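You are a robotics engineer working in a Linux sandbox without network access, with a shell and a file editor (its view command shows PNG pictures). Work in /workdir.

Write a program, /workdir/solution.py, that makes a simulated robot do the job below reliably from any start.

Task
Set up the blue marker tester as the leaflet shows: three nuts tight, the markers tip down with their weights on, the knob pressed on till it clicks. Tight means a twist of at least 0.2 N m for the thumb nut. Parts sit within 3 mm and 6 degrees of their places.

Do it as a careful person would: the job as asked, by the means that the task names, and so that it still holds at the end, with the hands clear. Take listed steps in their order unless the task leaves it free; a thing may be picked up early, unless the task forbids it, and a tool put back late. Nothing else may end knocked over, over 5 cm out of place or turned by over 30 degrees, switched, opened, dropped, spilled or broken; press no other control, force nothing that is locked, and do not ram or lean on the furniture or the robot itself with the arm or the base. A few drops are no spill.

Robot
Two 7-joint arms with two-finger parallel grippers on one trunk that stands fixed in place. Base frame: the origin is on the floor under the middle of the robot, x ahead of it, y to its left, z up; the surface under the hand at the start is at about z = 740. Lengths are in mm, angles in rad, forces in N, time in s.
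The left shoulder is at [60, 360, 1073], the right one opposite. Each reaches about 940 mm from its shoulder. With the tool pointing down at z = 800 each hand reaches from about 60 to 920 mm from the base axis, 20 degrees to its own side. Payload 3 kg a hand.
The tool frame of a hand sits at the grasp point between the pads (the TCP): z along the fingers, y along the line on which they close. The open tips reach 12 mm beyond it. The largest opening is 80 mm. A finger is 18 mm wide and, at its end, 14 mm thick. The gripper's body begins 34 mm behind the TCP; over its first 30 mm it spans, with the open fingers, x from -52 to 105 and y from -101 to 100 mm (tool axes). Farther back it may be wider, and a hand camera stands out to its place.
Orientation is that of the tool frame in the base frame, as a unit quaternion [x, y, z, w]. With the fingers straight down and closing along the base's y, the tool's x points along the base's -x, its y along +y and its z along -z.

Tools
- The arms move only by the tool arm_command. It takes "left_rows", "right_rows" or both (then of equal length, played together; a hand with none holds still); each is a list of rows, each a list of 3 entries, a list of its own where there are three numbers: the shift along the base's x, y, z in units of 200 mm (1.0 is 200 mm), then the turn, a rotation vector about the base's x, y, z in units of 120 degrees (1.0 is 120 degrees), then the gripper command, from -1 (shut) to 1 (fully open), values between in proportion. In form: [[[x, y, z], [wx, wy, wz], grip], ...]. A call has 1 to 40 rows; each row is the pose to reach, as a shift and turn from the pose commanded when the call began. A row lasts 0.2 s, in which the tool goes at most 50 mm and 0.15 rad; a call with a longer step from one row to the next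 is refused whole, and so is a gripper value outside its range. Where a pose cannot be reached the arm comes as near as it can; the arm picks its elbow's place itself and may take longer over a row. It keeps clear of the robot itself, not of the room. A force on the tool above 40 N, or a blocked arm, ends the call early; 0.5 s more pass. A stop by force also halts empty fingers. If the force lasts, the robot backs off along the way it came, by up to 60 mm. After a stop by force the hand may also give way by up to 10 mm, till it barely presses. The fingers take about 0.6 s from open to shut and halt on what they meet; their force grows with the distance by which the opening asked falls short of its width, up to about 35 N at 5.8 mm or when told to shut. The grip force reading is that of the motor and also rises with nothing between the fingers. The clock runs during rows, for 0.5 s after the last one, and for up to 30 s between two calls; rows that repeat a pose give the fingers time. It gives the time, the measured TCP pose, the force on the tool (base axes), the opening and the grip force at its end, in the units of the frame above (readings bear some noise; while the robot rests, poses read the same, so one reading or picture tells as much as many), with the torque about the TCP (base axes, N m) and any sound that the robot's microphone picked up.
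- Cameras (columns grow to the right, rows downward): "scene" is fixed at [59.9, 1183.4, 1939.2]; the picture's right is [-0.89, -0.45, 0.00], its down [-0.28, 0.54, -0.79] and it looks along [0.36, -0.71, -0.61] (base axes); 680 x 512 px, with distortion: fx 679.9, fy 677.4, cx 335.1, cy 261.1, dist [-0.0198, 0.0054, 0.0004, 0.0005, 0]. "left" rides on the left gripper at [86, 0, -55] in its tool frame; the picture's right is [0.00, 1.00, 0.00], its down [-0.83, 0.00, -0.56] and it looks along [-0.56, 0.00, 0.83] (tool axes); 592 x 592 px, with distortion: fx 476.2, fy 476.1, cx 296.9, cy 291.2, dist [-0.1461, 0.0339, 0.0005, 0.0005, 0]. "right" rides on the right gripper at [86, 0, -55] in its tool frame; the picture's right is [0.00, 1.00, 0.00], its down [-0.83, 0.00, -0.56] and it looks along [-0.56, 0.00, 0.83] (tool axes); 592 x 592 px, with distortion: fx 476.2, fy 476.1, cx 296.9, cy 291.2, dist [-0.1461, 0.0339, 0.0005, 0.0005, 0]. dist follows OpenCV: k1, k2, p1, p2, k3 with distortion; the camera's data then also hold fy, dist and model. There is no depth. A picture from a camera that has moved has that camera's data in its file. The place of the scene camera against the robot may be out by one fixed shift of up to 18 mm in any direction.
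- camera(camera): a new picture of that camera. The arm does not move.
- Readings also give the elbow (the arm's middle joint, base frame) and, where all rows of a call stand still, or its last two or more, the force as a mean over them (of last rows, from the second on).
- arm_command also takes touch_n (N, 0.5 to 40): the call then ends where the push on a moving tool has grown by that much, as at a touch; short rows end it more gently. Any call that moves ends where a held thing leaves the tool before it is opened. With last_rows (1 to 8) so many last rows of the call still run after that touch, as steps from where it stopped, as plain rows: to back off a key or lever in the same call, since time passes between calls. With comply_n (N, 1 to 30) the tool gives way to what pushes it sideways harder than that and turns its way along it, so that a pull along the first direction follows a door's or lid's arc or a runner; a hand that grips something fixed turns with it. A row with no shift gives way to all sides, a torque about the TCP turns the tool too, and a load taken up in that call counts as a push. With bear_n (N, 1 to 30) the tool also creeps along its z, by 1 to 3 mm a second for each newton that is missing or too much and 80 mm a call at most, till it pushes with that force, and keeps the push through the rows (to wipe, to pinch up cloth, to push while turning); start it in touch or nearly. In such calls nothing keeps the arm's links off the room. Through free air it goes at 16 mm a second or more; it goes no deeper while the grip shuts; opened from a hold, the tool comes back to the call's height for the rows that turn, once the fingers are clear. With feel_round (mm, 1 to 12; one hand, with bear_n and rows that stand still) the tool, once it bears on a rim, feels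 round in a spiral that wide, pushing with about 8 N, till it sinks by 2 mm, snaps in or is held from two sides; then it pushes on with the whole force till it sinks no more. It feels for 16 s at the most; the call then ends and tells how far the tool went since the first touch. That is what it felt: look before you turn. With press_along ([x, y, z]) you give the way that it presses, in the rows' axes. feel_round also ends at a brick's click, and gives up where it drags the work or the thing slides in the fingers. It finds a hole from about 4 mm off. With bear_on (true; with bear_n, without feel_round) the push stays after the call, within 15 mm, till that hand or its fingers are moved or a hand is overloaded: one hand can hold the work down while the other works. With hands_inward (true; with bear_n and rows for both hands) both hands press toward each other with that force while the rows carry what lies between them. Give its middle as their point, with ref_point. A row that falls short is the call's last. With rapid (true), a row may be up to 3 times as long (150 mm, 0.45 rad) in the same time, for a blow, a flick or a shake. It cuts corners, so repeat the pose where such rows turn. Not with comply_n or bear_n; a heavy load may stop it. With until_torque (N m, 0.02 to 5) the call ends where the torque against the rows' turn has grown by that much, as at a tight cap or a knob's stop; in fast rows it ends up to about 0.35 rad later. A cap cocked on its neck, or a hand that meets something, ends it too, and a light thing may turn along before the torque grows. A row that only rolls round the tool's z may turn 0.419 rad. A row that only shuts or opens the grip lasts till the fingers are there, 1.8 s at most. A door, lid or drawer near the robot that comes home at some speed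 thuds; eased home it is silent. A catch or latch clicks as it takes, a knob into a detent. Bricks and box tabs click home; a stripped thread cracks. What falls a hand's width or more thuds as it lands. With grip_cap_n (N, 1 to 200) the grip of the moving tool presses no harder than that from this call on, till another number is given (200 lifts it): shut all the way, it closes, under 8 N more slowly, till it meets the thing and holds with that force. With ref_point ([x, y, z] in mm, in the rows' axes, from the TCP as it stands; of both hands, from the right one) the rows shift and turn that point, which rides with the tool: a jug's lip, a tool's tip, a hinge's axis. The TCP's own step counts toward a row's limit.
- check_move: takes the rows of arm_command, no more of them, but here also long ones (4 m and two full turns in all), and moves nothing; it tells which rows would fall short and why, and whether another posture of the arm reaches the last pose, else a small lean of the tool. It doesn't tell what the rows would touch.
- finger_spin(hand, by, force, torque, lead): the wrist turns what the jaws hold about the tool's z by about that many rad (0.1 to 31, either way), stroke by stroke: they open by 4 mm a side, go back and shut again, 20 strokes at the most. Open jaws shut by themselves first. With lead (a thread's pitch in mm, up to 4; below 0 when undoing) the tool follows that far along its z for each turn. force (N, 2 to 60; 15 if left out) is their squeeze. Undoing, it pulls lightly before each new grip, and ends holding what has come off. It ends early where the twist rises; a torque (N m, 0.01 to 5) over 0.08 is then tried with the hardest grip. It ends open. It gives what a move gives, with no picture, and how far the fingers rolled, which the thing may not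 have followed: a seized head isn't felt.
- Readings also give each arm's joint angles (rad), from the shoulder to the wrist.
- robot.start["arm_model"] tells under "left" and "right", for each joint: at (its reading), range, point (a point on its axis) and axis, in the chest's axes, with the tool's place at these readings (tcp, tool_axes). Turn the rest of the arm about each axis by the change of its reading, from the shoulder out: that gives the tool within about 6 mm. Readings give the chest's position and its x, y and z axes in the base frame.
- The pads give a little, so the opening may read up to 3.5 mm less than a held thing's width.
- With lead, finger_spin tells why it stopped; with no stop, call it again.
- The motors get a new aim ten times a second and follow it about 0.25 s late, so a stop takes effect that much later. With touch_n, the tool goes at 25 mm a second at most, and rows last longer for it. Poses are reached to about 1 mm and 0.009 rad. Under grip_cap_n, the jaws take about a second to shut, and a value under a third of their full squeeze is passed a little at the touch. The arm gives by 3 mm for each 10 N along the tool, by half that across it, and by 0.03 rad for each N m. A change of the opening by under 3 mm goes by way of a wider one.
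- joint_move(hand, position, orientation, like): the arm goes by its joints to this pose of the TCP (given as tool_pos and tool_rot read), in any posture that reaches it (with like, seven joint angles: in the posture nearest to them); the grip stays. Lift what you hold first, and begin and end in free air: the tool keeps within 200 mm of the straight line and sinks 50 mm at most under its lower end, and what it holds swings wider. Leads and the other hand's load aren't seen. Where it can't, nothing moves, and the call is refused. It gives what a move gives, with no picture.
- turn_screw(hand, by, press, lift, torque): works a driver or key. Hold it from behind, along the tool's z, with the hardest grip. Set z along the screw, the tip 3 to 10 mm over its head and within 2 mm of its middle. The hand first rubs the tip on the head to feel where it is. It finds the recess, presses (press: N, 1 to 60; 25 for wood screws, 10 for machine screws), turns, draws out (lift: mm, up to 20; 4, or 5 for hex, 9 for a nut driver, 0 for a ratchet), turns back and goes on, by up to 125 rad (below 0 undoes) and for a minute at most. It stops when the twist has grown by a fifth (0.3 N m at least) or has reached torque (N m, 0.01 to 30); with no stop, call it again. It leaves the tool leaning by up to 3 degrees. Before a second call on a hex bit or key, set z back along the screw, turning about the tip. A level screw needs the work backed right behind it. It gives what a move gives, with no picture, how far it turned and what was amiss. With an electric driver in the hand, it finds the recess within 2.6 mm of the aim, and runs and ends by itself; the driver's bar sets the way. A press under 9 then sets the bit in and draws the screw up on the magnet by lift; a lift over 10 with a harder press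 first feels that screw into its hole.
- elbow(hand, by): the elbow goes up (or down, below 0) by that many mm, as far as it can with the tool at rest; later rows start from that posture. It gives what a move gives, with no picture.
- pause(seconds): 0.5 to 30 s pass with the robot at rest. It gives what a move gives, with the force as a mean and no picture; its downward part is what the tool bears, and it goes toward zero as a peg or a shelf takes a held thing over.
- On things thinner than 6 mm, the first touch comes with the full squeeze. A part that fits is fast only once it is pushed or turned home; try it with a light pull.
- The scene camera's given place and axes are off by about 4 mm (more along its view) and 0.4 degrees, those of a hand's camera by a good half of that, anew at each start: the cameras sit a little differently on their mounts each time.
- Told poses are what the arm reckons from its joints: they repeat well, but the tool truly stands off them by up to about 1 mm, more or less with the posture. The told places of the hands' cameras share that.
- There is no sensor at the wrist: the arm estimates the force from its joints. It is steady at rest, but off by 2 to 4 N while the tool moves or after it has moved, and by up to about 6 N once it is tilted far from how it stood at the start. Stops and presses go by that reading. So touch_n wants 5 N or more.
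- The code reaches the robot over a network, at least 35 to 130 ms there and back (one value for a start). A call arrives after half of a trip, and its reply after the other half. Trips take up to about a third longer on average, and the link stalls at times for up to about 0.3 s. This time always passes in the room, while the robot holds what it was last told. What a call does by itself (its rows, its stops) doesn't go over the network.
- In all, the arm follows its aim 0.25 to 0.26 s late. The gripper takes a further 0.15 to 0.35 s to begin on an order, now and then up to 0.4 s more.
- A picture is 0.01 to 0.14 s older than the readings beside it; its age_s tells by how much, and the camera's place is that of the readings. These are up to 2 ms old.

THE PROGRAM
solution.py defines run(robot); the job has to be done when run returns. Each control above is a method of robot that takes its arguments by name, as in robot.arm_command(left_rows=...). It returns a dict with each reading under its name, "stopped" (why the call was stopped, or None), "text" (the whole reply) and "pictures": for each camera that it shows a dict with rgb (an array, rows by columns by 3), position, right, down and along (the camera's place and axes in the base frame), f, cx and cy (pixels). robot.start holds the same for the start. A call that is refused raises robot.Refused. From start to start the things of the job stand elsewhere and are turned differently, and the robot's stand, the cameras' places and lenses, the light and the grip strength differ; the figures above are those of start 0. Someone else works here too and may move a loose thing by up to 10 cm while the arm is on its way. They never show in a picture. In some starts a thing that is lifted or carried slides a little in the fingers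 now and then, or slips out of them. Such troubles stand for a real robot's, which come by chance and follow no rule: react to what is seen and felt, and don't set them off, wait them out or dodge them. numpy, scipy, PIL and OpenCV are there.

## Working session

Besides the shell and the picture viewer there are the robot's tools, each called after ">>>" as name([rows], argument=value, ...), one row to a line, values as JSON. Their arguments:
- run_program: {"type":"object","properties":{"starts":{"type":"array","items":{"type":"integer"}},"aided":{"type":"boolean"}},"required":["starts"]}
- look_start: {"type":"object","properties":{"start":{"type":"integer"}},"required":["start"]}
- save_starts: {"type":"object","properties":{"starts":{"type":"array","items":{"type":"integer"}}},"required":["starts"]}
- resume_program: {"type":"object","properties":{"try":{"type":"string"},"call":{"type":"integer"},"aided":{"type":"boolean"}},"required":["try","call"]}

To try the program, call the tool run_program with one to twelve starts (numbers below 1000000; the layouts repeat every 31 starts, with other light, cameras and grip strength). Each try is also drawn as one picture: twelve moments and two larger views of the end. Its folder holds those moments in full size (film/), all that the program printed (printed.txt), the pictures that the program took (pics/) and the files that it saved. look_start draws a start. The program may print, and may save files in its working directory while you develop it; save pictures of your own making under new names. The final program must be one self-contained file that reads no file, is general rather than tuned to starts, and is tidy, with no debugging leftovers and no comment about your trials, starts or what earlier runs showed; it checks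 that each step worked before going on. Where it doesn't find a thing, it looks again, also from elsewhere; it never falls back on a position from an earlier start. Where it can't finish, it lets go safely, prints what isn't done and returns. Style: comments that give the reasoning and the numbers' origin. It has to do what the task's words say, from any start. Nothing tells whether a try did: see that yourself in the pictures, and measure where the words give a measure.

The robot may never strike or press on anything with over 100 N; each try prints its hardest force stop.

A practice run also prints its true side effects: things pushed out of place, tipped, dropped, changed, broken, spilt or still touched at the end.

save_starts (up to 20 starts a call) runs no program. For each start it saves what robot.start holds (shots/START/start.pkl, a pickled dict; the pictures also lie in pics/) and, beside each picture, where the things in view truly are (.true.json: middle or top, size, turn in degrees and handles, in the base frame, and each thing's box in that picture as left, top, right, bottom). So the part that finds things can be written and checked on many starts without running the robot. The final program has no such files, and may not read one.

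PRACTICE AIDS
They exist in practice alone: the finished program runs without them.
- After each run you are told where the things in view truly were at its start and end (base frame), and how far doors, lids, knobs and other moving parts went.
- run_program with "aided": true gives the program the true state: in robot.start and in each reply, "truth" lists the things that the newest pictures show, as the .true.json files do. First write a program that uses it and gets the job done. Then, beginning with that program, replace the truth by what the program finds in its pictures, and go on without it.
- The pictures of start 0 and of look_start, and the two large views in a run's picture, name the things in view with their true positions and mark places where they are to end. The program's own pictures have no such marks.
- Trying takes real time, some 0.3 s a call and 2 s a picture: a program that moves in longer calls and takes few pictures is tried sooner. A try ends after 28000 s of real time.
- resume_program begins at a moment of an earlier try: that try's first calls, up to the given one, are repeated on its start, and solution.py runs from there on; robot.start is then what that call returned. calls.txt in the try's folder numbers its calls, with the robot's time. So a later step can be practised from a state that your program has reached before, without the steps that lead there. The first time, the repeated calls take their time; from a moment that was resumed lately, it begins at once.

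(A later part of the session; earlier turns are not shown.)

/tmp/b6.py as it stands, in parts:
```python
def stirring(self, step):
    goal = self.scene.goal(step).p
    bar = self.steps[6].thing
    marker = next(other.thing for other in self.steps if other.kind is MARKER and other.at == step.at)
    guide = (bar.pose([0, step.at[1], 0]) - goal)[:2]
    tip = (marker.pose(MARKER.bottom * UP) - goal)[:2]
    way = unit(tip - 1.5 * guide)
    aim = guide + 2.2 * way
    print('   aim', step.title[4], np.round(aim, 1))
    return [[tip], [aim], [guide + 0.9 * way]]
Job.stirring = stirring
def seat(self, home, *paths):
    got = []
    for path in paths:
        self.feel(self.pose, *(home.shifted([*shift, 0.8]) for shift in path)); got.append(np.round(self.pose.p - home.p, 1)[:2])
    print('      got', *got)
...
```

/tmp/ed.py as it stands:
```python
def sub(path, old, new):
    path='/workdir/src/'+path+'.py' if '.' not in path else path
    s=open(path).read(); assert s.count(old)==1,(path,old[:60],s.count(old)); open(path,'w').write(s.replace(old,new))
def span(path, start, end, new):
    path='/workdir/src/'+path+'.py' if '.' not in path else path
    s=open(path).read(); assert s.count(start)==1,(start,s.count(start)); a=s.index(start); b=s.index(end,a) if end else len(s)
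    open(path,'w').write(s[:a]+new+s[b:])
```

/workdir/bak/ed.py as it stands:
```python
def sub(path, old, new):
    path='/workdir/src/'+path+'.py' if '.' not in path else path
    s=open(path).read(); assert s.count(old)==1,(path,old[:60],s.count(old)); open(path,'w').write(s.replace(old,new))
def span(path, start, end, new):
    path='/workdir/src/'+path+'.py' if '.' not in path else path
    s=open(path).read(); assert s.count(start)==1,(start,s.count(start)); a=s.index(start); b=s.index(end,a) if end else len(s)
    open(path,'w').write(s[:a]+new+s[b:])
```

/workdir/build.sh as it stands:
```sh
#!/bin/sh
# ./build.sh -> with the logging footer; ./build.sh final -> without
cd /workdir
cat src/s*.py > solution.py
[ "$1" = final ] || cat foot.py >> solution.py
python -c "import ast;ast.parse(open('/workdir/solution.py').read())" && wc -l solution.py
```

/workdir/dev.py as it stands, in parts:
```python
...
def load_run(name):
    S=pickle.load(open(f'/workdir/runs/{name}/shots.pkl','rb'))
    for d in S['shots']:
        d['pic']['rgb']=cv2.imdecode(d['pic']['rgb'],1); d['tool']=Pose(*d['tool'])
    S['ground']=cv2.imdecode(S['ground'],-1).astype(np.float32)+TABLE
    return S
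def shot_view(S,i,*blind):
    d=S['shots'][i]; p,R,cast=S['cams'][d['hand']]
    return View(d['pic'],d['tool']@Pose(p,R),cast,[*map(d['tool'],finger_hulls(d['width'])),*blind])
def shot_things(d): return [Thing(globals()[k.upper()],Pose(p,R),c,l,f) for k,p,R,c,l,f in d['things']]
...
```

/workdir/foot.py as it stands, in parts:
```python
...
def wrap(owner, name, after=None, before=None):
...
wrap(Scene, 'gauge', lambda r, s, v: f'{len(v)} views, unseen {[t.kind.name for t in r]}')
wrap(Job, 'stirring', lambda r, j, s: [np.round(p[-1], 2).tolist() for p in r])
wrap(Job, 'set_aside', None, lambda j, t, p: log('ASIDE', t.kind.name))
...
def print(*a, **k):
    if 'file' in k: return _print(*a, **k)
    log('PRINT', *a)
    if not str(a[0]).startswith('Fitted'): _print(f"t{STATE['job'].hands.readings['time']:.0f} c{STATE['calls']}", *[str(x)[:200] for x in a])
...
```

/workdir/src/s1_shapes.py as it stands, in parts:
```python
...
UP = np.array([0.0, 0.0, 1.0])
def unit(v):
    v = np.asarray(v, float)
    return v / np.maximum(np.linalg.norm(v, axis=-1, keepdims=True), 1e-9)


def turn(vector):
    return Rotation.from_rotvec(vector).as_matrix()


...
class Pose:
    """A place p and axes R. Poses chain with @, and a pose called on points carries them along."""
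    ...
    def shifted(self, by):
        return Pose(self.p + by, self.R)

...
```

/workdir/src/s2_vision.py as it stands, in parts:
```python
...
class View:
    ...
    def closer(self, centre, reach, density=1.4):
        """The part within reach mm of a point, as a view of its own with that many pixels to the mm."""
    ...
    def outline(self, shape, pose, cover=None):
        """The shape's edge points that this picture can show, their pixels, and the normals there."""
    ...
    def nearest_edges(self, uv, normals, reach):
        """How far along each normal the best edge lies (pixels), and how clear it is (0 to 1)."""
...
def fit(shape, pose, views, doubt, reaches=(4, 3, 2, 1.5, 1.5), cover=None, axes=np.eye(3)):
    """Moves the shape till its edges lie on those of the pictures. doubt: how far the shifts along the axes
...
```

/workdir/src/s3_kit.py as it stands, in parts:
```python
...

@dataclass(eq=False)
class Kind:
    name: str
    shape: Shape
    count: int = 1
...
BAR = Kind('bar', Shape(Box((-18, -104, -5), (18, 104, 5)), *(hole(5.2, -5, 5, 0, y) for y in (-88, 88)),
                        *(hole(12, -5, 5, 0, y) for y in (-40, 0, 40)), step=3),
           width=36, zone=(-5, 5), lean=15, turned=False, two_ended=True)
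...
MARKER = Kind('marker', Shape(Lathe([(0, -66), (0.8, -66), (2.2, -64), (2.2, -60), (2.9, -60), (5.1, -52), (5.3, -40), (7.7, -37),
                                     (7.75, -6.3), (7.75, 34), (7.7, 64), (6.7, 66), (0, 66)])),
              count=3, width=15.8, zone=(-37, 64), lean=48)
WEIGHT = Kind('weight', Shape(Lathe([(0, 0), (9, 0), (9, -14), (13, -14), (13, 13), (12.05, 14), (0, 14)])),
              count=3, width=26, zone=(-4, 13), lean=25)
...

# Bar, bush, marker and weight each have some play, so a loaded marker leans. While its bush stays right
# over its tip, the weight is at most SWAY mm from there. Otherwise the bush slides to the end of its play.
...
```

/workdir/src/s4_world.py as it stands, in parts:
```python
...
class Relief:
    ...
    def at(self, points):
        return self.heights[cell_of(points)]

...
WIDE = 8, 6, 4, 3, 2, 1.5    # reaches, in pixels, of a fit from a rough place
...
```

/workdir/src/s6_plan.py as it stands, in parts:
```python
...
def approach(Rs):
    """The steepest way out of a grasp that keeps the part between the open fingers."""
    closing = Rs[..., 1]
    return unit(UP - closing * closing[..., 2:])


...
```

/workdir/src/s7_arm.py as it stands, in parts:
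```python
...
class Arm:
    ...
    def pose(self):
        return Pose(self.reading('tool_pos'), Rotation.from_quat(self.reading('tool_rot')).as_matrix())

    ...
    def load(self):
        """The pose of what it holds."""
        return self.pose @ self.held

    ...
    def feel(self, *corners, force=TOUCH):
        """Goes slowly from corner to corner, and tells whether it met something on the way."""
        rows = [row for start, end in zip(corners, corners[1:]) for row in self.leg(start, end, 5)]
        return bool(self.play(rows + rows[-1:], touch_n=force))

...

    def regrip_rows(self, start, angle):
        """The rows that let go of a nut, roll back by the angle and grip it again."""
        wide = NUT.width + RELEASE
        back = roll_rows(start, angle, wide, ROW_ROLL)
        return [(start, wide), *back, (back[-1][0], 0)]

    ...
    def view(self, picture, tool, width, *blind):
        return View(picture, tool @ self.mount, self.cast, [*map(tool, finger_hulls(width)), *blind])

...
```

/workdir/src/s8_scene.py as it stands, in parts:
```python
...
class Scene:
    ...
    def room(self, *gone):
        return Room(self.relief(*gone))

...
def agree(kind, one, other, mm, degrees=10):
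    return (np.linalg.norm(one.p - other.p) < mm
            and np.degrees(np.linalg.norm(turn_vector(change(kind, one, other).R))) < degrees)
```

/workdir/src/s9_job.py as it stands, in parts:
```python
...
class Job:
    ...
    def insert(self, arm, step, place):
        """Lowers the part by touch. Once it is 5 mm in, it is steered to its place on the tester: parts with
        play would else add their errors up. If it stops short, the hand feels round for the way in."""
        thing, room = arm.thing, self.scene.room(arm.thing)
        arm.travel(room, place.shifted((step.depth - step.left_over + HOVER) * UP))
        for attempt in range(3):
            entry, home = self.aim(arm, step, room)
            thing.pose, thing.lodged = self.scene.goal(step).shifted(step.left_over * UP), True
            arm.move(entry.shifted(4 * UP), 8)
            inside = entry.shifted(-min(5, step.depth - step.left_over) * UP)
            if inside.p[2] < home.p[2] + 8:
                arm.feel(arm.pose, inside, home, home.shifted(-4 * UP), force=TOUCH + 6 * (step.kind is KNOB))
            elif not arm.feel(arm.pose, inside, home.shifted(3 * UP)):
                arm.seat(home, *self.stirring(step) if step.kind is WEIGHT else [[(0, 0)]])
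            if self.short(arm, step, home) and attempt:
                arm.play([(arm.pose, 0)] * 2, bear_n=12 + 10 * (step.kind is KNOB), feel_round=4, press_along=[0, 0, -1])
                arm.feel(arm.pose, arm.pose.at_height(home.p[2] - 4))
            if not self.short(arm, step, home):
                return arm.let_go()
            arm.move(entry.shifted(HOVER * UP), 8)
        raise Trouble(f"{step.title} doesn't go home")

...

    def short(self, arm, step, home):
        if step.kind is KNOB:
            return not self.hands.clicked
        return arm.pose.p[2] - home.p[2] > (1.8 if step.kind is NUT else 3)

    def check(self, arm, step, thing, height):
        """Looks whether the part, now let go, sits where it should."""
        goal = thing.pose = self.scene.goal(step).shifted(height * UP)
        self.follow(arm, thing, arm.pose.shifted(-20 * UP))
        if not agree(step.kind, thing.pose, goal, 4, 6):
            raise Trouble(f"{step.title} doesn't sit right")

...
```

>>> resume_program(try="028_start3", call=533, aided=true)

```text
start 3: the program ran to its end; ended at 1673 s after 329 calls; force stops 0; side effects: none; picture: runs/034_start3/film.png
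truly, at the start (base frame, mm): thrust ring middle [848.0, 254.0, 745.0], turned -127.0 degrees; test disc middle [689.0, -320.0, 750.0], turned -29.0 degrees; pillar middle [725.0, 163.0, 785.0], turned -89.0 degrees; pillar middle [726.0, 117.0, 785.0], turned -89.0 degrees; bridge bar middle [567.0, -105.0, 745.0], turned -88.0 degrees; guide bush middle [754.0, 257.0, 755.0], turned 50.0 degrees; test marker middle [776.0, 117.0, 820.0], turned -89.0 degrees; load weight middle [644.0, 290.0, 754.0], turned -103.0 degrees; guide bush middle [513.0, -123.0, 753.0], turned 98.0 degrees; test marker middle [777.0, 71.0, 820.0], turned -89.0 degrees; load weight middle [429.0, 24.0, 754.0], turned 102.0 degrees; guide bush middle [634.0, 220.0, 753.0], turned -5.0 degrees; test marker middle [773.0, 164.0, 820.0], turned -89.0 degrees; load weight middle [584.0, 175.0, 764.0], turned 61.0 degrees; thumb nut middle [437.0, 98.0, 747.0], turned 2.0 degrees; thumb nut middle [591.0, -19.0, 752.0], turned 137.0 degrees
truly, at the end (base frame, mm): test disc middle [700.0, -90.0, 800.0], turned 3.0 degrees; pillar middle [742.0, -177.0, 815.0], turned 173.0 degrees; pillar middle [742.0, -2.0, 815.0], turned -22.0 degrees; bridge bar middle [742.0, -90.0, 855.0], turned -90.0 degrees; guide bush middle [741.0, -50.0, 859.0], turned 51.0 degrees; test marker middle [741.0, -50.0, 862.0], turned -44.0 degrees; load weight middle [744.0, -128.0, 928.0], turned 86.0 degrees; guide bush middle [743.0, -90.0, 859.0], turned -122.0 degrees; test marker middle [743.0, -90.0, 862.0], turned -75.0 degrees; load weight middle [745.0, -90.0, 928.0], turned 57.0 degrees; guide bush middle [742.0, -130.0, 859.0], turned -45.0 degrees; test marker middle [743.0, -129.0, 862.0],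 turned -36.0 degrees; load weight middle [740.0, -48.0, 928.0], turned 127.0 degrees; thumb nut middle [742.0, -2.0, 867.0], turned -39.0 degrees; thumb nut middle [700.0, -90.0, 817.0], turned 146.0 degrees; thumb nut middle [742.0, -178.0, 867.0], turned -62.0 degrees
t1210 c6 G c -0.2 -0.5 | t -1.8 +0.5 w +1.8 -3.6 =4.0 | t -1.8 -0.8 w +3.0 +0.0 =3.0 | t -1.0 -0.4 w +2.5 -1.2 =2.8
t1231 c17    aim l [-1.9  0.8]
t1234 c20       got [-1.1  0.1] [-1.7  1. ] [-1.4 -0.1]
t1253 c35    aim m [-2.4 -0.6]
t1256 c38       got [-1.9 -1.5] [-2.4 -0.6] [-1.2 -0.5]
t1261 c44 the middle weight doesn't sit right
t1310 c75    aim r [-2.1  0.7]
t1313 c78       got [-0.9 -0.3] [-2.4  0.9] [-0.8 -0.2]
t1330 c88 G c -0.3 -0.6 | t -1.7 +0.4 w +2.8 -2.1 =3.5 | t -1.7 -0.8 w +4.2 +0.0 =4.2 | t -0.8 -0.5 w +2.8 -1.4 =3.1
t1350 c99    aim l [-1.9  0.9]
t1354 c102       got [-2.   0.1] [-1.2  1.3] [-0.9 -0.1]
t1374 c117    aim m [-2.5 -0.5]
t1377 c120       got [-1.7 -1.2] [-2.1  0. ] [-1.9 -0.8]
t1397 c135    aim r [-1.7  1.2]
t1400 c138       got [-0.3  0.1] [-1.7  0.9] [-1.5 -0.1]
t1417 c148 G c -0.3 -0.5 | t -1.0 +0.3 w +3.1 -2.3 =3.9 | t -1.7 -0.7 w +0.3 -2.6 =2.6 | t -0.4 -0.8 w -1.6 +0.6 =1.7
t1437 c159    aim l [-1.3  1.5]
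t1440 c162       got [-1.2 -0.1] [-1.2  1.8] [-0.7  0.4]
t1459 c177    aim m [-2.5 -0.3]
t1462 c180       got [-1.6 -0.2] [-2.5 -1. ] [-1.7 -0.3]
t1481 c195    aim r [1.4 0.9]
t1484 c198       got [-0.7 -0.4] [1.6 0.5] [0.9 0.3]
t1501 c208 G c -0.3 -0.5 | t -1.2 -0.1 w -0.8 +1.8 =2.0 | t -1.1 -0.6 w +1.9 +1.8 =2.6 | t -0.4 -0.7 w +1.3 +2.4 =2.7
t1520 c219    aim l [-1.9  1.1]
t1524 c222       got [-1.6  0.2] [-1.7  1. ] [ 0.1 -0.5]
t1542 c237    aim m [-2.5  0.1]
t1545 c240       got [-0.8 -0.6] [-2.  -0.2] [-1.7  0.1]
t1565 c255    aim r [1.7 0.3]
t1568 c258       got [-0.5 -0.3] [1.2 0.5] [ 0.7 -0.8]
t1586 c268 G c -0.3 -0.6 | t -1.3 -0.4 w +3.3 -1.5 =3.6 | t -0.7 -0.6 w -2.7 -0.2 =2.8 | t -0.5 -1.5 w +1.7 +1.9 =2.6
t1603 c279    aim l [-2.2  0.6]
t1606 c282       got [-1.4 -0.8] [-2.2  1.1] [-1.9  0.4]
t1625 c297    aim m [-1.7  1.1]
t1628 c300       got [-0.8 -0.8] [-1.4  1.5] [-0.9 -0.2]
t1648 c315    aim r [-0.4 -2.8]
t1651 c318       got [-1.1 -1.4] [-0.4 -3. ] [ 0.1 -1.6]
t1669 c328 G c -0.3 -0.6 | t -1.0 -0.6 w -2.2 +1.5 =2.7 | t -0.6 -0.7 w +3.3 -0.0 =3.3 | t -0.6 -1.6 w +2.5 +2.1 =3.3
```

```bash
cd /workdir; python - <<'EOF'
s=open('/tmp/b6.py').read()
s=s.replace("way = unit(tip - 1.5 * guide)","off = tip - guide; way = unit(off - 2 * guide); slide = max(1.2, off @ way) * way - off").replace("aim = guide + 2.2 * way","aim = guide + 2.15 * way; first = guide - 2.8 * unit(slide) - 0.74 * (off + slide)")
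s=s.replace("return [[tip], [aim], [guide + 0.9 * way]]","return [[tip], *[[first], [guide]] * bool(np.linalg.norm(slide) > 0.5), [aim]]").replace("np.round(aim, 1))","np.round(first, 1), np.round(aim, 1))")
open('/tmp/b7.py','w').write(s); print(s)
EOF
export OMP_NUM_THREADS=1; python /tmp/exp.py 028_start3 349 /tmp/b7.py
```

```text
def stirring(self, step):
    goal = self.scene.goal(step).p
    bar = self.steps[6].thing
    marker = next(other.thing for other in self.steps if other.kind is MARKER and other.at == step.at)
    guide = (bar.pose([0, step.at[1], 0]) - goal)[:2]
    tip = (marker.pose(MARKER.bottom * UP) - goal)[:2]
    off = tip - guide; way = unit(off - 2 * guide); slide = max(1.2, off @ way) * way - off
    aim = guide + 2.15 * way; first = guide - 2.8 * unit(slide) - 0.74 * (off + slide)
    print('   aim', step.title[4], np.round(first, 1), np.round(aim, 1))
    return [[tip], *[[first], [guide]] * bool(np.linalg.norm(slide) > 0.5), [aim]]
Job.stirring = stirring
def seat(self, home, *paths):
    got = []
    for path in paths:
        self.feel(self.pose, *(home.shifted([*shift, 0.8]) for shift in path)); got.append(np.round(self.pose.p - home.p, 1)[:2])
    print('      got', *got)
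Arm.seat = seat
def body(job):
    job.gauge()
    for rnd in range(5):
        for step in job.steps[-3:]:
            try:
                step.thing.fitted, step.thing = False, None
                job.perform(step, anew=True)
            except Trouble as t:
                print(t); job.empty_hands(); job.survey(); job.perform(step)
        job.gauge()
    job.finish()

2344 solution.py
shot call 350 step 18 held None
```

>>> resume_program(try="028_start3", call=533, aided=true)

```text
start 3: the program ran to its end; ended at 1691 s after 342 calls; force stops 0; side effects: none; picture: runs/035_start3/film.png
truly, at the start (base frame, mm): thrust ring middle [848.0, 254.0, 745.0], turned -127.0 degrees; test disc middle [689.0, -320.0, 750.0], turned -29.0 degrees; pillar middle [725.0, 163.0, 785.0], turned -89.0 degrees; pillar middle [726.0, 117.0, 785.0], turned -89.0 degrees; bridge bar middle [567.0, -105.0, 745.0], turned -88.0 degrees; guide bush middle [754.0, 257.0, 755.0], turned 50.0 degrees; test marker middle [776.0, 117.0, 820.0], turned -89.0 degrees; load weight middle [644.0, 290.0, 754.0], turned -103.0 degrees; guide bush middle [513.0, -123.0, 753.0], turned 98.0 degrees; test marker middle [777.0, 71.0, 820.0], turned -89.0 degrees; load weight middle [429.0, 24.0, 754.0], turned 102.0 degrees; guide bush middle [634.0, 220.0, 753.0], turned -5.0 degrees; test marker middle [773.0, 164.0, 820.0], turned -89.0 degrees; load weight middle [584.0, 175.0, 764.0], turned 61.0 degrees; thumb nut middle [437.0, 98.0, 747.0], turned 2.0 degrees; thumb nut middle [591.0, -19.0, 752.0], turned 137.0 degrees
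truly, at the end (base frame, mm): test disc middle [700.0, -90.0, 800.0], turned 3.0 degrees; pillar middle [742.0, -177.0, 815.0], turned 173.0 degrees; pillar middle [742.0, -2.0, 815.0], turned -22.0 degrees; bridge bar middle [742.0, -90.0, 855.0], turned -90.0 degrees; guide bush middle [742.0, -50.0, 859.0], turned 46.0 degrees; test marker middle [742.0, -49.0, 862.0], turned -45.0 degrees; load weight middle [743.0, -131.0, 928.0], turned 93.0 degrees; guide bush middle [742.0, -90.0, 859.0], turned -118.0 degrees; test marker middle [743.0, -90.0, 862.0], turned -74.0 degrees; load weight middle [745.0, -89.0, 928.0], turned 94.0 degrees; guide bush middle [742.0, -130.0, 859.0], turned -42.0 degrees; test marker middle [743.0, -130.0, 862.0], turned -40.0 degrees; load weight middle [743.0, -48.0, 928.0], turned 37.0 degrees; thumb nut middle [742.0, -2.0, 867.0], turned -39.0 degrees; thumb nut middle [700.0, -90.0, 817.0], turned 146.0 degrees; thumb nut middle [742.0, -178.0, 867.0], turned -62.0 degrees
t1210 c6 G c -0.2 -0.5 | t -1.9 +0.6 w +2.0 -3.6 =4.1 | t -1.8 -0.8 w +3.1 +0.0 =3.1 | t -1.0 -0.4 w +2.6 -1.2 =2.9
t1230 c17    aim l [-1.6 -3.3] [-1.4  1.3]
t1234 c21       got [-1.7 -0. ] [-1.7 -2.7] [-0.3 -0.9] [-1.1  1. ]
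t1240 c27 the left weight doesn't sit right
t1283 c53 G c -0.3 -0.5 | t -1.3 +0.7 | t -1.9 -0.8 w +3.2 +0.1 =3.2 | t -1.0 -0.4 w +2.8 -1.0 =3.0
t1301 c64    aim m [-1.  -3.4] [-2.1  0.7]
t1305 c68       got [-2.9 -1. ] [-0.9 -3.5] [-0.2 -0.6] [-1.6  1.2]
t1325 c83    aim r [-1.7 -3.8] [-0.4  1.6]
t1329 c87       got [-1.1  0.1] [-1.2 -4.4] [-0.8  0.3] [-1.1  1.2]
t1346 c97 G c -0.3 -0.5 | t -1.4 +0.8 w +3.6 -3.5 =5.0 | t -0.8 -0.2 w -2.0 +0.9 =2.2 | t -0.1 +0.6 w -2.0 -3.4 =3.9
t1367 c108    aim l [-2.9 -2.1] [-0.7  1.6]
t1371 c112       got [-1.7  1.5] [-2.4 -2.4] [-0.7 -0.8] [-0.6  1.3]
t1392 c127    aim m [-2.2 -3.6] [0.  1.6]
t1396 c131       got [-0.   0.1] [-2.7 -3.6] [-0.3 -0.4] [-0.   1.4]
t1416 c146    aim r [-3.5 -1.1] [0.6 1.4]
t1418 c148       got [-0.   1.3] [0.3 1.2]
t1435 c158 G c -0.3 -0.6 | t -1.0 +0.5 w +2.7 -1.5 =3.1 | t -0.2 +0.0 w +2.8 -0.2 =2.8 | t +0.1 +0.6 w +1.6 -2.4 =2.9
t1455 c169    aim l [-2.9 -2.2] [-0.4  1.6]
t1459 c173       got [-0.8  0.5] [-3.1 -2.1] [-0.5 -0.9] [-0.3  1.4]
t1478 c188    aim m [-2.2 -3.7] [0.5 1.4]
t1482 c192       got [0.3 0.1] [-3.1 -3.9] [-0.3 -1.4] [0.7 1.5]
t1501 c207    aim r [-3.2 -0.3] [0.5 1.4]
t1503 c209       got [0.  0.2] [0.8 1.5]
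t1519 c219 G c -0.3 -0.6 | t -0.3 -0.5 w -1.7 +1.8 =2.4 | t +0.3 -0.7 w +0.8 +1.2 =1.5 | t -0.5 +0.2 w +2.5 -0.0 =2.5
t1539 c230    aim l [-2.1 -3.8] [0.7 1.4]
t1543 c234       got [-0.3 -0.3] [-2.2 -3.7] [-1.  -1.3] [1.2 2. ]
t1562 c249    aim m [-2.  -3.7] [1.4 0.8]
t1567 c253       got [ 0.4 -1.7] [-1.9 -3.2] [-1.1 -1.2] [1.3 1.2]
t1584 c268    aim r [-2.6 -3.3] [0.2 1.5]
t1588 c272       got [-0.9 -0.1] [-2.6 -3.3] [-0.4 -0.5] [0.4 1.5]
t1605 c282 G c -0.3 -0.6 | t -0.2 -0.4 w +1.0 +1.7 =2.0 | t +0.3 +0.0 w +2.0 +0.1 =2.0 | t +0.4 +0.1 w -2.2 +0.4 =2.2
t1623 c293    aim l [-2.  -3.8] [0.8 1.3]
t1627 c297       got [-0.5 -0.9] [-1.9 -3.6] [-0.2 -0.7] [0.9 2.1]
t1645 c312    aim m [-1.6 -4. ] [0.9 1.2]
t1647 c314       got [ 0.6 -0.2] [1.  1.5]
t1666 c329    aim r [-0.8 -4.1] [1.  1.2]
t1668 c331       got [-0.1  0.8] [1.1 0.8]
t1686 c341 G c -0.3 -0.6 | t -0.5 -1.2 w +1.1 +1.8 =2.1 | t -0.3 +0.1 w +2.4 +0.4 =2.5 | t +0.4 +0.1 w +1.3 -1.1 =1.7
```

```bash
cd /workdir; cat > /tmp/e3.py <<'EOF'
import sys; sys.path.insert(0,'/tmp')
from ed import *
span('s3_kit', "# Bar, bush, marker and weight each have some play", "\n\n@dataclass(eq=False)\nclass Step", '''# Bush, marker and weight each have some play, so a loaded marker leans till all of it is used up. The weight
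# then stands LEAN mm off the middle of the guide, and more by LEVER for each mm that the tip is off the other way.
LEAN, LEVER = 2.8, 0.74
''')
span('s7_arm', "    def seat(self, home, *paths):", "    def regrip_rows", '')
sub('s9_job', '''                arm.seat(home, *self.stirring(step) if step.kind is WEIGHT else [[(0, 0)]])
''', '''                # Each call starts from the measured pose, so each halt takes out the arm's error.
                for shift in self.levering(step) if step.kind is WEIGHT else [-4 * UP]:
                    arm.feel(arm.pose, home.shifted(shift))
''')
span('s9_job', "    def stirring(self, step):", "    def short(self, arm, step, home):", '''    def levering(self, step):
        """Where a weight goes from its place, just above its seat, so that its marker ends up leaning least
        far. It levers the tip 0.9 mm off the guide, toward the side on which the bar's own play leaves room.
        Then it tips the marker to that same side, far enough to take the bush along."""
        goal = self.scene.goal(step).p
        bar = next(other.thing for other in self.steps if other.kind is BAR)
        marker = next(other.thing for other in self.steps if other.kind is MARKER and other.at == step.at)
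        guide = (bar.pose([0, step.at[1], 0]) - goal) * [1, 1, 0]
        tip = (marker.pose(MARKER.bottom * UP) - goal) * [1, 1, 0] - guide
        side = unit(tip - 2 * guide)
        lever = -LEAN * unit(0.9 * side - tip) - LEVER * 0.9 * side
        return [guide + shift + 1.2 * UP for shift in (0, lever, 0, (LEAN - 0.25) * side)]

''')
sub('s9_job', "        if not agree(step.kind, thing.pose, goal, 4, 6):", "        if not agree(step.kind, thing.pose, goal, 7 if step.kind is WEIGHT else 4, 6):")
sub('/workdir/foot.py', "wrap(Job, 'stirring', lambda r, j, s: [np.round(p[-1], 2).tolist() for p in r])", "wrap(Job, 'levering', lambda r, j, s: np.round(r, 2).tolist())")
EOF
python /tmp/e3.py; export OMP_NUM_THREADS=1; sed -i 's/range(5)/range(4)/' /tmp/b4.py; python /tmp/exp.py 028_start3 349 /tmp/b4.py
```

```text
2336 solution.py
shot call 350 step 18 held None
```

>>> resume_program(try="028_start3", call=533, aided=true)

```text
start 3: the program ran to its end; ended at 1571 s after 265 calls; force stops 0; side effects: none; picture: runs/036_start3/film.png
truly, at the start (base frame, mm): thrust ring middle [848.0, 254.0, 745.0], turned -127.0 degrees; test disc middle [689.0, -320.0, 750.0], turned -29.0 degrees; pillar middle [725.0, 163.0, 785.0], turned -89.0 degrees; pillar middle [726.0, 117.0, 785.0], turned -89.0 degrees; bridge bar middle [567.0, -105.0, 745.0], turned -88.0 degrees; guide bush middle [754.0, 257.0, 755.0], turned 50.0 degrees; test marker middle [776.0, 117.0, 820.0], turned -89.0 degrees; load weight middle [644.0, 290.0, 754.0], turned -103.0 degrees; guide bush middle [513.0, -123.0, 753.0], turned 98.0 degrees; test marker middle [777.0, 71.0, 820.0], turned -89.0 degrees; load weight middle [429.0, 24.0, 754.0], turned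 102.0 degrees; guide bush middle [634.0, 220.0, 753.0], turned -5.0 degrees; test marker middle [773.0, 164.0, 820.0], turned -89.0 degrees; load weight middle [584.0, 175.0, 764.0], turned 61.0 degrees; thumb nut middle [437.0, 98.0, 747.0], turned 2.0 degrees; thumb nut middle [591.0, -19.0, 752.0], turned 137.0 degrees
truly, at the end (base frame, mm): test disc middle [700.0, -90.0, 800.0], turned 3.0 degrees; pillar middle [742.0, -177.0, 815.0], turned 173.0 degrees; pillar middle [742.0, -2.0, 815.0], turned -22.0 degrees; bridge bar middle [742.0, -90.0, 855.0], turned -90.0 degrees; guide bush middle [742.0, -50.0, 859.0], turned 51.0 degrees; test marker middle [742.0, -49.0, 862.0], turned -53.0 degrees; load weight middle [739.0, -129.0, 928.0], turned 101.0 degrees; guide bush middle [742.0, -90.0, 859.0], turned -118.0 degrees; test marker middle [742.0, -89.0, 862.0], turned -73.0 degrees; load weight middle [743.0, -88.0, 928.0], turned 12.0 degrees; guide bush middle [742.0, -130.0, 859.0], turned -44.0 degrees; test marker middle [741.0, -130.0, 862.0], turned -37.0 degrees; load weight middle [743.0, -47.0, 928.0], turned 111.0 degrees; thumb nut middle [742.0, -2.0, 867.0], turned -39.0 degrees; thumb nut middle [700.0, -90.0, 817.0], turned 146.0 degrees; thumb nut middle [742.0, -178.0, 867.0], turned -62.0 degrees
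t1210 c6 G c -0.3 -0.5 | t -1.9 +0.6 w +1.9 -3.6 =4.1 | t -1.8 -0.8 w +3.1 +0.1 =3.1 | t -1.0 -0.4 w +2.6 -1.2 =2.8
t1300 c71 G c -0.3 -0.5 | t +2.8 +0.7 w -6.2 -1.0 =6.3 | t -0.2 -1.0 w -2.1 +1.3 =2.5 | t +0.1 -0.7 w -0.0 +2.4 =2.4
t1390 c136 G c -0.4 -0.6 | t +0.6 -0.3 w +1.9 +0.3 =1.9 | t +0.1 -0.5 w +2.3 +0.8 =2.5 | t +0.9 +0.6 w +1.0 +1.1 =1.5
t1477 c201 G c -0.3 -0.6 | t -0.5 +0.1 w +2.6 -2.8 =3.8 | t +0.1 +0.7 w +0.6 -2.6 =2.7 | t +0.9 +0.5 w +0.7 +0.8 =1.1
t1566 c264 G c -0.3 -0.5 | t -0.7 -1.6 w +0.9 +2.5 =2.6 | t +0.1 +0.3 w +0.4 +1.2 =1.3 | t +0.8 +0.1 w -2.6 +0.5 =2.6
```

```bash
cd /workdir; export OMP_NUM_THREADS=1; ls runs | grep 026; cat > /tmp/l1.py <<'EOF'
import sys; sys.path.insert(0,'/workdir')
from dev import *
TRUE = {'ring': 'thrust ring', 'nut': 'thumb nut', 'bush': 'guide bush', 'weight': 'load weight', 'knob': 'knob', 'disc': 'test disc','bar': 'bridge bar', 'marker': 'test marker', 'pillar': 'pillar'}
def cells(shape,pose,view):
    _,uv,n=view.outline(shape,pose)
    if len(uv)<8: return 0,1
    gap,clear=view.nearest_edges(uv,n,1.5); good=clear*np.exp(-gap**2)
    key=(uv//4).astype(int)@[1,4096]; u,inv=np.unique(key,return_inverse=True); best=np.zeros(len(u)); np.maximum.at(best,inv,good)
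    return best.sum(),len(u)
out=[]
for run in sorted(glob.glob('runs/026_*')):
    S=load_run(run[5:])
    for j,d in enumerate(S['shots']):
        if not d['held']: continue
        kind=shot_things(d)[d['held'][0]].kind; held=Pose(*d['held'][1:]); tool=d['tool']; load=tool@held
        ts=[t for t in d['truth'] or [] if TRUE[kind.name] in t['name']]
        if not ts: continue
        t=min(ts,key=lambda t:np.linalg.norm(load.p-t['centre']))
        if np.linalg.norm(load.p-t['centre'])>25: continue
        across=tool.R[:,1]; axes=np.array([unit(np.cross(across,UP)),across,approach(tool.R)]).T
        views=[shot_view(S,j).closer(load.p,kind.size+20,2.5)]
        H=[(0,0,*fit(kind.shape,load,views,[1,.15,.8,.4,.8,.4],WIDE,axes=axes),True)]
        for slide,swung in itertools.product((0,5,10),(0,-9,9)):
            start=tool.shifted(-slide*UP)@Pose(R=turn([0,np.radians(swung),0]))@held
            H.append((slide,swung,*fit(kind.shape,start,views,[1,.15,2,.4,3,.4],WIDE,axes=axes),False))
        rows=[(sl,sw,first,s,*cells(kind.shape,p,views[0]),np.linalg.norm(p.p-t['centre']),abs(min(p.tilt,180-p.tilt)-min(t['tilt'],180-t['tilt']))) for sl,sw,p,s,first in H]
        out.append((run[9:],j,kind.name,np.array(rows,float)))
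pickle.dump(out,open('/tmp/l1.pkl','wb')); print(len(out))
EOF
time python /tmp/l1.py; cat > /tmp/l2.py <<'EOF'
import pickle,numpy as np
np.set_printoptions(precision=2,suppress=True,linewidth=200)
out=pickle.load(open('/tmp/l1.pkl','rb'))
def old(r): return r[:,3]-(0.06+0.005*r[:,0])*(1-r[:,2])
def new(r,a=0.06): return r[:,4]/r[:,5].max()-(a+0.005*r[:,0])*(1-r[:,2])
def new2(r,a=0.06): return r[:,4]/r[:,5]-(a+0.005*r[:,0])*(1-r[:,2])
for name,f in (('old',old),('new',new),('new.04',lambda r:new(r,.04)),('own',new2)):
    bad=[]
    for run,j,k,r in out:
        i=np.argmax(f(r)); b=np.argmin(r[:,6]+r[:,7]*.4)
        if r[i,6]+.4*r[i,7]>r[b,6]+.4*r[b,7]+1.5: bad.append(f'{run}#{j}{k} e{r[i,6]:.1f}/{r[i,7]:.0f} best{r[b,6]:.1f}/{r[b,7]:.0f}{"K" if i==0 else ""}')
    print(name,len(bad),bad)
EOF
python /tmp/l2.py
```

```text
026_start0
026_start1
026_start12
026_start14
026_start15
026_start21
026_start24
026_start25
026_start3
026_start30
026_start4
026_start9
239
old 83 ['start12#13marker e12.7/13 best1.0/0', 'start12#14marker e13.1/13 best10.1/2K', 'start12#15marker e13.1/13 best9.7/5K', 'start12#16marker e12.3/13 best9.6/4K', 'start12#17marker e12.6/13 best9.4/4K', 'start12#18marker e13.0/13 best10.0/3K', 'start12#19marker e12.3/13 best9.4/4K', 'start12#20marker e12.3/13 best9.6/3K', 'start12#21marker e13.1/13 best9.9/4K', 'start12#22marker e12.2/12 best8.8/3K', 'start12#23marker e12.9/13 best9.7/3K', 'start12#24marker e12.5/13 best9.5/3K', 'start12#25marker e12.8/13 best9.8/4K', 'start12#26marker e12.8/13 best9.6/4K', 'start12#27marker e12.6/13 best9.6/4K', 'start12#28marker e13.1/13 best10.0/4K', 'start12#29marker e12.4/13 best9.4/4K', 'start12#30marker e12.8/12 best10.0/3K', 'start12#31marker e12.8/12 best9.9/3K', 'start12#32marker e12.6/13 best10.2/3K', 'start12#33marker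 e12.3/13 best9.6/3K', 'start12#34marker e13.1/12 best10.4/3K', 'start12#35marker e12.5/13 best9.9/4K', 'start12#36marker e12.2/13 best9.3/3K', 'start12#37marker e12.0/13 best9.3/4K', 'start12#38marker e12.9/13 best10.5/4K', 'start12#39marker e12.6/13 best9.3/3K', 'start12#40marker e12.5/13 best10.0/3K', 'start12#41marker e12.3/12 best8.7/3K', 'start12#42marker e12.2/13 best9.9/3K', 'start12#43marker e12.3/13 best9.6/4K', 'start12#44marker e12.1/13 best9.0/3K', 'start12#45marker e12.1/13 best9.1/4K', 'start12#46marker e12.5/12 best9.2/3K', 'start12#47marker e12.3/12 best9.4/3K', 'start12#48marker e11.9/12 best9.4/3K', 'start12#49marker e12.6/12 best9.5/4K', 'start12#50marker e11.9/13 best8.6/3K', 'start12#51marker e12.2/12 best9.5/4K', 'start12#52marker e12.7/12 best9.8/2K', 'start12#53marker e12.5/13 best9.1/4K', 'start12#54marker e12.4/13 best9.3/4K', 'start12#55marker e12.4/12 best9.1/3K', 'start12#56marker e12.4/12 best9.0/4K', 'start12#57marker e12.2/12 best9.2/3K', 'start12#58marker e12.5/13 best9.4/4K', 'start12#59marker e12.5/13 best9.3/3K', 'start14#15marker e9.9/12 best0.3/1', 'start14#16marker e10.2/13 best5.6/5K', 'start14#17marker e10.0/13 best5.7/3K', 'start14#18marker e9.9/13 best5.8/3', 'start14#19marker e10.2/12 best5.1/4K', 'start14#20marker e10.4/13 best5.1/5K', 'start14#21marker e10.1/12 best5.0/5K', 'start14#22marker e9.9/13 best5.3/5', 'start14#23marker e10.4/13 best5.1/5K', 'start14#24marker e10.1/13 best5.5/5K', 'start15#32marker e2.5/0 best0.7/1K', 'start25#27marker e13.6/12 best0.7/0', 'start25#28marker e13.4/12 best10.6/3K', 'start25#29marker e18.0/12 best10.0/3', 'start25#30marker e17.6/13 best15.0/3K', 'start25#31marker e18.2/12 best15.6/2K', 'start25#32marker e17.7/13 best15.2/4K', 'start25#33marker e17.3/13 best15.5/4K', 'start25#34marker e18.3/11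 best15.4/3', 'start25#35marker e18.1/10 best15.1/3K', 'start25#36marker e18.2/10 best15.5/2', 'start25#37marker e18.3/10 best15.5/3K', 'start25#38marker e18.5/11 best15.1/4K', 'start25#39marker e18.4/11 best15.2/4K', 'start30#20marker e12.8/12 best1.1/1', 'start30#21marker e13.0/14 best9.5/4K', 'start30#22marker e13.6/13 best9.5/3K', 'start30#23marker e13.3/14 best8.7/4K', 'start30#24marker e13.3/14 best9.2/5K', 'start30#25marker e13.3/14 best9.1/5K', 'start30#26marker e13.5/12 best8.7/4', 'start30#27marker e13.8/12 best8.8/6K', 'start30#28marker e14.6/13 best9.4/9K', 'start30#29marker e14.8/14 best9.2/8K', 'start30#30marker e14.7/12 best9.0/5', 'start30#31marker e15.8/14 best9.9/9K']
new 66 ['start12#14marker e19.1/2 best10.1/2', 'start12#15marker e19.2/3 best9.7/5', 'start12#16marker e18.7/3 best9.6/4', 'start12#17marker e18.8/3 best9.4/4', 'start12#18marker e19.3/3 best10.0/3', 'start12#19marker e18.8/3 best9.4/4', 'start12#20marker e18.7/3 best9.6/3', 'start12#21marker e19.2/3 best9.9/4', 'start12#23marker e19.0/3 best9.7/3', 'start12#24marker e18.7/3 best9.5/3', 'start12#25marker e19.3/3 best9.8/4', 'start12#26marker e18.9/3 best9.6/4', 'start12#27marker e19.1/3 best9.6/4', 'start12#28marker e19.2/3 best10.0/4', 'start12#29marker e18.9/3 best9.4/4', 'start12#30marker e19.1/2 best10.0/3', 'start12#31marker e19.3/2 best9.9/3', 'start12#32marker e19.5/3 best10.2/3', 'start12#33marker e18.9/3 best9.6/3', 'start12#34marker e19.8/2 best10.4/3', 'start12#35marker e19.3/3 best9.9/4', 'start12#36marker e18.4/3 best9.3/3', 'start12#37marker e18.5/3 best9.3/4', 'start12#38marker e19.5/3 best10.5/4', 'start12#39marker e18.9/3 best9.3/3', 'start12#41marker e18.3/2 best8.7/3', 'start12#42marker e19.1/3 best9.9/3', 'start12#43marker e19.1/3 best9.6/4', 'start12#44marker e18.3/3 best9.0/3',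 'start12#45marker e18.6/3 best9.1/4', 'start12#47marker e18.7/2 best9.4/3', 'start12#48marker e18.7/2 best9.4/3', 'start12#49marker e19.1/2 best9.5/4', 'start12#50marker e13.2/3 best8.6/3', 'start12#51marker e18.9/3 best9.5/4', 'start12#52marker e19.0/2 best9.8/2', 'start12#53marker e18.5/3 best9.1/4', 'start12#54marker e18.6/3 best9.3/4', 'start12#55marker e18.4/2 best9.1/3', 'start12#56marker e18.3/3 best9.0/4', 'start12#57marker e18.6/3 best9.2/3', 'start12#58marker e18.6/3 best9.4/4', 'start12#59marker e18.6/3 best9.3/3', 'start14#17marker e10.4/3 best5.7/3', 'start14#18marker e10.4/3 best5.8/3', 'start14#19marker e14.3/4 best5.1/4', 'start14#20marker e9.7/5 best5.1/5', 'start14#21marker e9.6/5 best5.0/5', 'start14#22marker e9.8/5 best5.3/5', 'start14#23marker e9.7/5 best5.1/5', 'start14#24marker e10.0/5 best5.5/5', 'start15#32marker e2.5/0 best0.7/1K', 'start25#28marker e19.7/3 best10.6/3', 'start25#29marker e19.9/3 best10.0/3', 'start25#30marker e20.1/3 best15.0/3', 'start25#31marker e20.3/2 best15.6/2', 'start25#33marker e20.0/4 best15.5/4', 'start25#34marker e20.3/2 best15.4/3', 'start25#39marker e20.2/3 best15.2/4', 'start30#21marker e18.7/4 best9.5/4', 'start30#22marker e13.8/3 best9.5/3', 'start30#24marker e13.7/4 best9.2/5', 'start30#25marker e18.4/4 best9.1/5', 'start30#27marker e14.2/5 best8.8/6', 'start30#28marker e19.6/5 best9.4/9', 'start30#30marker e14.6/12 best9.0/5K']
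new.04 67 ['start0#38pillar e5.1/8 best0.6/0', 'start12#14marker e19.1/2 best10.1/2', 'start12#15marker e19.2/3 best9.7/5', 'start12#16marker e18.7/3 best9.6/4', 'start12#17marker e18.8/3 best9.4/4', 'start12#18marker e19.3/3 best10.0/3', 'start12#19marker e18.8/3 best9.4/4', 'start12#20marker e18.7/3 best9.6/3', 'start12#21marker e19.2/3 best9.9/4', 'start12#23marker e19.0/3 best9.7/3', 'start12#24marker e18.7/3 best9.5/3', 'start12#25marker e19.3/3 best9.8/4', 'start12#26marker e18.9/3 best9.6/4', 'start12#27marker e19.1/3 best9.6/4', 'start12#28marker e19.2/3 best10.0/4', 'start12#29marker e18.9/3 best9.4/4', 'start12#30marker e19.1/2 best10.0/3', 'start12#31marker e19.3/2 best9.9/3', 'start12#32marker e19.5/3 best10.2/3', 'start12#33marker e18.9/3 best9.6/3', 'start12#34marker e19.8/2 best10.4/3', 'start12#35marker e19.3/3 best9.9/4', 'start12#36marker e18.4/3 best9.3/3', 'start12#37marker e18.5/3 best9.3/4', 'start12#38marker e19.5/3 best10.5/4', 'start12#39marker e18.9/3 best9.3/3', 'start12#41marker e18.3/2 best8.7/3', 'start12#42marker e19.1/3 best9.9/3', 'start12#43marker e19.1/3 best9.6/4', 'start12#44marker e18.3/3 best9.0/3', 'start12#45marker e18.6/3 best9.1/4', 'start12#47marker e18.7/2 best9.4/3', 'start12#48marker e18.7/2 best9.4/3', 'start12#49marker e19.1/2 best9.5/4', 'start12#50marker e13.2/3 best8.6/3', 'start12#51marker e18.9/3 best9.5/4', 'start12#52marker e19.0/2 best9.8/2', 'start12#53marker e18.5/3 best9.1/4', 'start12#54marker e18.6/3 best9.3/4', 'start12#55marker e18.4/2 best9.1/3', 'start12#56marker e18.3/3 best9.0/4', 'start12#57marker e18.6/3 best9.2/3', 'start12#58marker e18.6/3 best9.4/4', 'start12#59marker e18.6/3 best9.3/3', 'start14#17marker e10.4/3 best5.7/3', 'start14#18marker e10.4/3 best5.8/3', 'start14#19marker e14.3/4 best5.1/4',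 'start14#20marker e9.7/5 best5.1/5', 'start14#21marker e9.6/5 best5.0/5', 'start14#22marker e9.8/5 best5.3/5', 'start14#23marker e9.7/5 best5.1/5', 'start14#24marker e10.0/5 best5.5/5', 'start15#32marker e2.5/0 best0.7/1K', 'start25#28marker e19.7/3 best10.6/3', 'start25#29marker e19.9/3 best10.0/3', 'start25#30marker e20.1/3 best15.0/3', 'start25#31marker e20.3/2 best15.6/2', 'start25#33marker e20.0/4 best15.5/4', 'start25#34marker e20.3/2 best15.4/3', 'start25#39marker e20.2/3 best15.2/4', 'start30#21marker e18.7/4 best9.5/4', 'start30#22marker e13.8/3 best9.5/3', 'start30#24marker e13.7/4 best9.2/5', 'start30#25marker e18.4/4 best9.1/5', 'start30#27marker e14.2/5 best8.8/6', 'start30#28marker e19.6/5 best9.4/9', 'start30#30marker e19.6/6 best9.0/5']
own 76 ['start0#38pillar e5.1/8 best0.6/0', 'start12#14marker e13.1/13 best10.1/2K', 'start12#15marker e13.1/13 best9.7/5K', 'start12#16marker e12.3/13 best9.6/4K', 'start12#17marker e12.6/13 best9.4/4K', 'start12#18marker e13.0/13 best10.0/3K', 'start12#19marker e12.3/13 best9.4/4K', 'start12#20marker e12.3/13 best9.6/3K', 'start12#21marker e13.1/13 best9.9/4K', 'start12#22marker e12.2/12 best8.8/3K', 'start12#23marker e12.9/13 best9.7/3K', 'start12#24marker e12.5/13 best9.5/3K', 'start12#25marker e12.8/13 best9.8/4K', 'start12#26marker e12.8/13 best9.6/4K', 'start12#27marker e12.6/13 best9.6/4K', 'start12#28marker e13.1/13 best10.0/4K', 'start12#29marker e12.4/13 best9.4/4K', 'start12#30marker e12.8/12 best10.0/3K', 'start12#31marker e12.8/12 best9.9/3K', 'start12#32marker e12.6/13 best10.2/3K', 'start12#33marker e12.3/13 best9.6/3K', 'start12#34marker e13.1/12 best10.4/3K', 'start12#35marker e12.5/13 best9.9/4K', 'start12#36marker e12.2/13 best9.3/3K', 'start12#37marker e12.0/13 best9.3/4K', 'start12#38marker e12.9/13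 best10.5/4K', 'start12#39marker e12.6/13 best9.3/3K', 'start12#40marker e12.5/13 best10.0/3K', 'start12#41marker e12.3/12 best8.7/3K', 'start12#42marker e12.2/13 best9.9/3K', 'start12#43marker e12.3/13 best9.6/4K', 'start12#44marker e18.3/3 best9.0/3', 'start12#45marker e12.1/13 best9.1/4K', 'start12#46marker e12.5/12 best9.2/3K', 'start12#47marker e12.3/12 best9.4/3K', 'start12#48marker e11.9/12 best9.4/3K', 'start12#49marker e12.6/12 best9.5/4K', 'start12#50marker e11.9/13 best8.6/3K', 'start12#51marker e12.2/12 best9.5/4K', 'start12#53marker e12.5/13 best9.1/4K', 'start12#54marker e12.4/13 best9.3/4K', 'start12#55marker e12.4/12 best9.1/3K', 'start12#56marker e12.4/12 best9.0/4K', 'start12#57marker e12.2/12 best9.2/3K', 'start12#58marker e12.5/13 best9.4/4K', 'start12#59marker e12.5/13 best9.3/3K', 'start14#16marker e10.2/13 best5.6/5K', 'start14#17marker e10.0/13 best5.7/3K', 'start14#18marker e10.0/13 best5.8/3K', 'start14#19marker e10.2/12 best5.1/4K', 'start14#20marker e10.4/13 best5.1/5K', 'start14#21marker e10.1/12 best5.0/5K', 'start14#22marker e9.9/13 best5.3/5K', 'start14#23marker e10.4/13 best5.1/5K', 'start14#24marker e10.1/13 best5.5/5K', 'start15#32marker e2.5/0 best0.7/1K', 'start25#28marker e13.4/12 best10.6/3K', 'start25#29marker e13.7/12 best10.0/3K', 'start25#30marker e17.6/13 best15.0/3K', 'start25#31marker e18.2/12 best15.6/2K', 'start25#32marker e17.7/13 best15.2/4K', 'start25#33marker e17.3/13 best15.5/4K', 'start25#34marker e20.3/2 best15.4/3', 'start25#36marker e18.1/10 best15.5/2K', 'start25#38marker e20.1/3 best15.1/4', 'start25#39marker e18.4/11 best15.2/4K', 'start30#21marker e13.0/14 best9.5/4K', 'start30#22marker e13.6/13 best9.5/3K', 'start30#24marker e13.3/14 best9.2/5K', 'start30#25marker e13.3/14 best9.1/5K', 'start30#26marker e13.6/12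 best8.7/4K', 'start30#27marker e13.8/12 best8.8/6K', 'start30#28marker e14.6/13 best9.4/9K', 'start30#29marker e14.8/14 best9.2/8K', 'start30#30marker e14.6/12 best9.0/5K', 'start30#31marker e15.8/14 best9.9/9K']
real	0m29.364s
user	0m27.906s
sys	0m0.687s
```

```bash
cd /workdir; cat > /tmp/l3.py <<'EOF'
import pickle,numpy as np
np.set_printoptions(precision=2,suppress=True,linewidth=200)
out=pickle.load(open('/tmp/l1.pkl','rb'))
M=[]
for run,j,k,r in out:
    e=r[:,6]+.4*r[:,7]; s=r[:,4]/r[:,5].max()
    if e[0]<2.5:
        wrong=e>4
        if wrong.any(): i=np.argmax(np.where(wrong,s-.005*r[:,0],-9)); M.append((s[0]-s[i]+.06+.005*r[i,0],run,j,k,s[0],s[i],r[i,0],r[i,1],e[i]))
    elif e.min()<2.5: b=np.argmin(e); print('moved',run,j,k,'kept e%.1f s%.2f'%(e[0],s[0]),'best e%.1f s%.2f slide%d'%(e[b],s[b],r[b,0]),'chosen e%.1f'%e[np.argmax(s-(0.06+0.005*r[:,0])*(1-r[:,2]))])
for m in sorted(M)[:10]: print('%.2f %s #%d %s kept %.2f alt %.2f sl%d sw%d e%.1f'%m)
EOF
python /tmp/l3.py
```

```text
moved start15 28 marker kept e6.9 s0.50 best e1.5 s0.54 slide10 chosen e2.0
moved start15 32 marker kept e2.6 s0.56 best e0.9 s0.54 slide5 chosen e2.6
0.00 start0 #38 pillar kept 0.34 alt 0.40 sl0 sw9 e8.5
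0.09 start25 #20 marker kept 0.56 alt 0.55 sl5 sw0 e4.4
0.12 start0 #54 bush kept 0.55 alt 0.48 sl0 sw-9 e4.1
0.15 start14 #15 marker kept 0.54 alt 0.48 sl5 sw0 e4.3
0.16 start25 #27 marker kept 0.55 alt 0.47 sl5 sw0 e4.4
0.17 start15 #100 bush kept 0.47 alt 0.36 sl0 sw9 e4.1
0.18 start1 #71 marker kept 0.52 alt 0.43 sl5 sw0 e4.1
0.19 start1 #65 marker kept 0.47 alt 0.37 sl5 sw0 e4.6
0.19 start3 #85 marker kept 0.37 alt 0.27 sl5 sw0 e5.3
0.19 start0 #41 bar kept 0.48 alt 0.38 sl5 sw-9 e4.2
```

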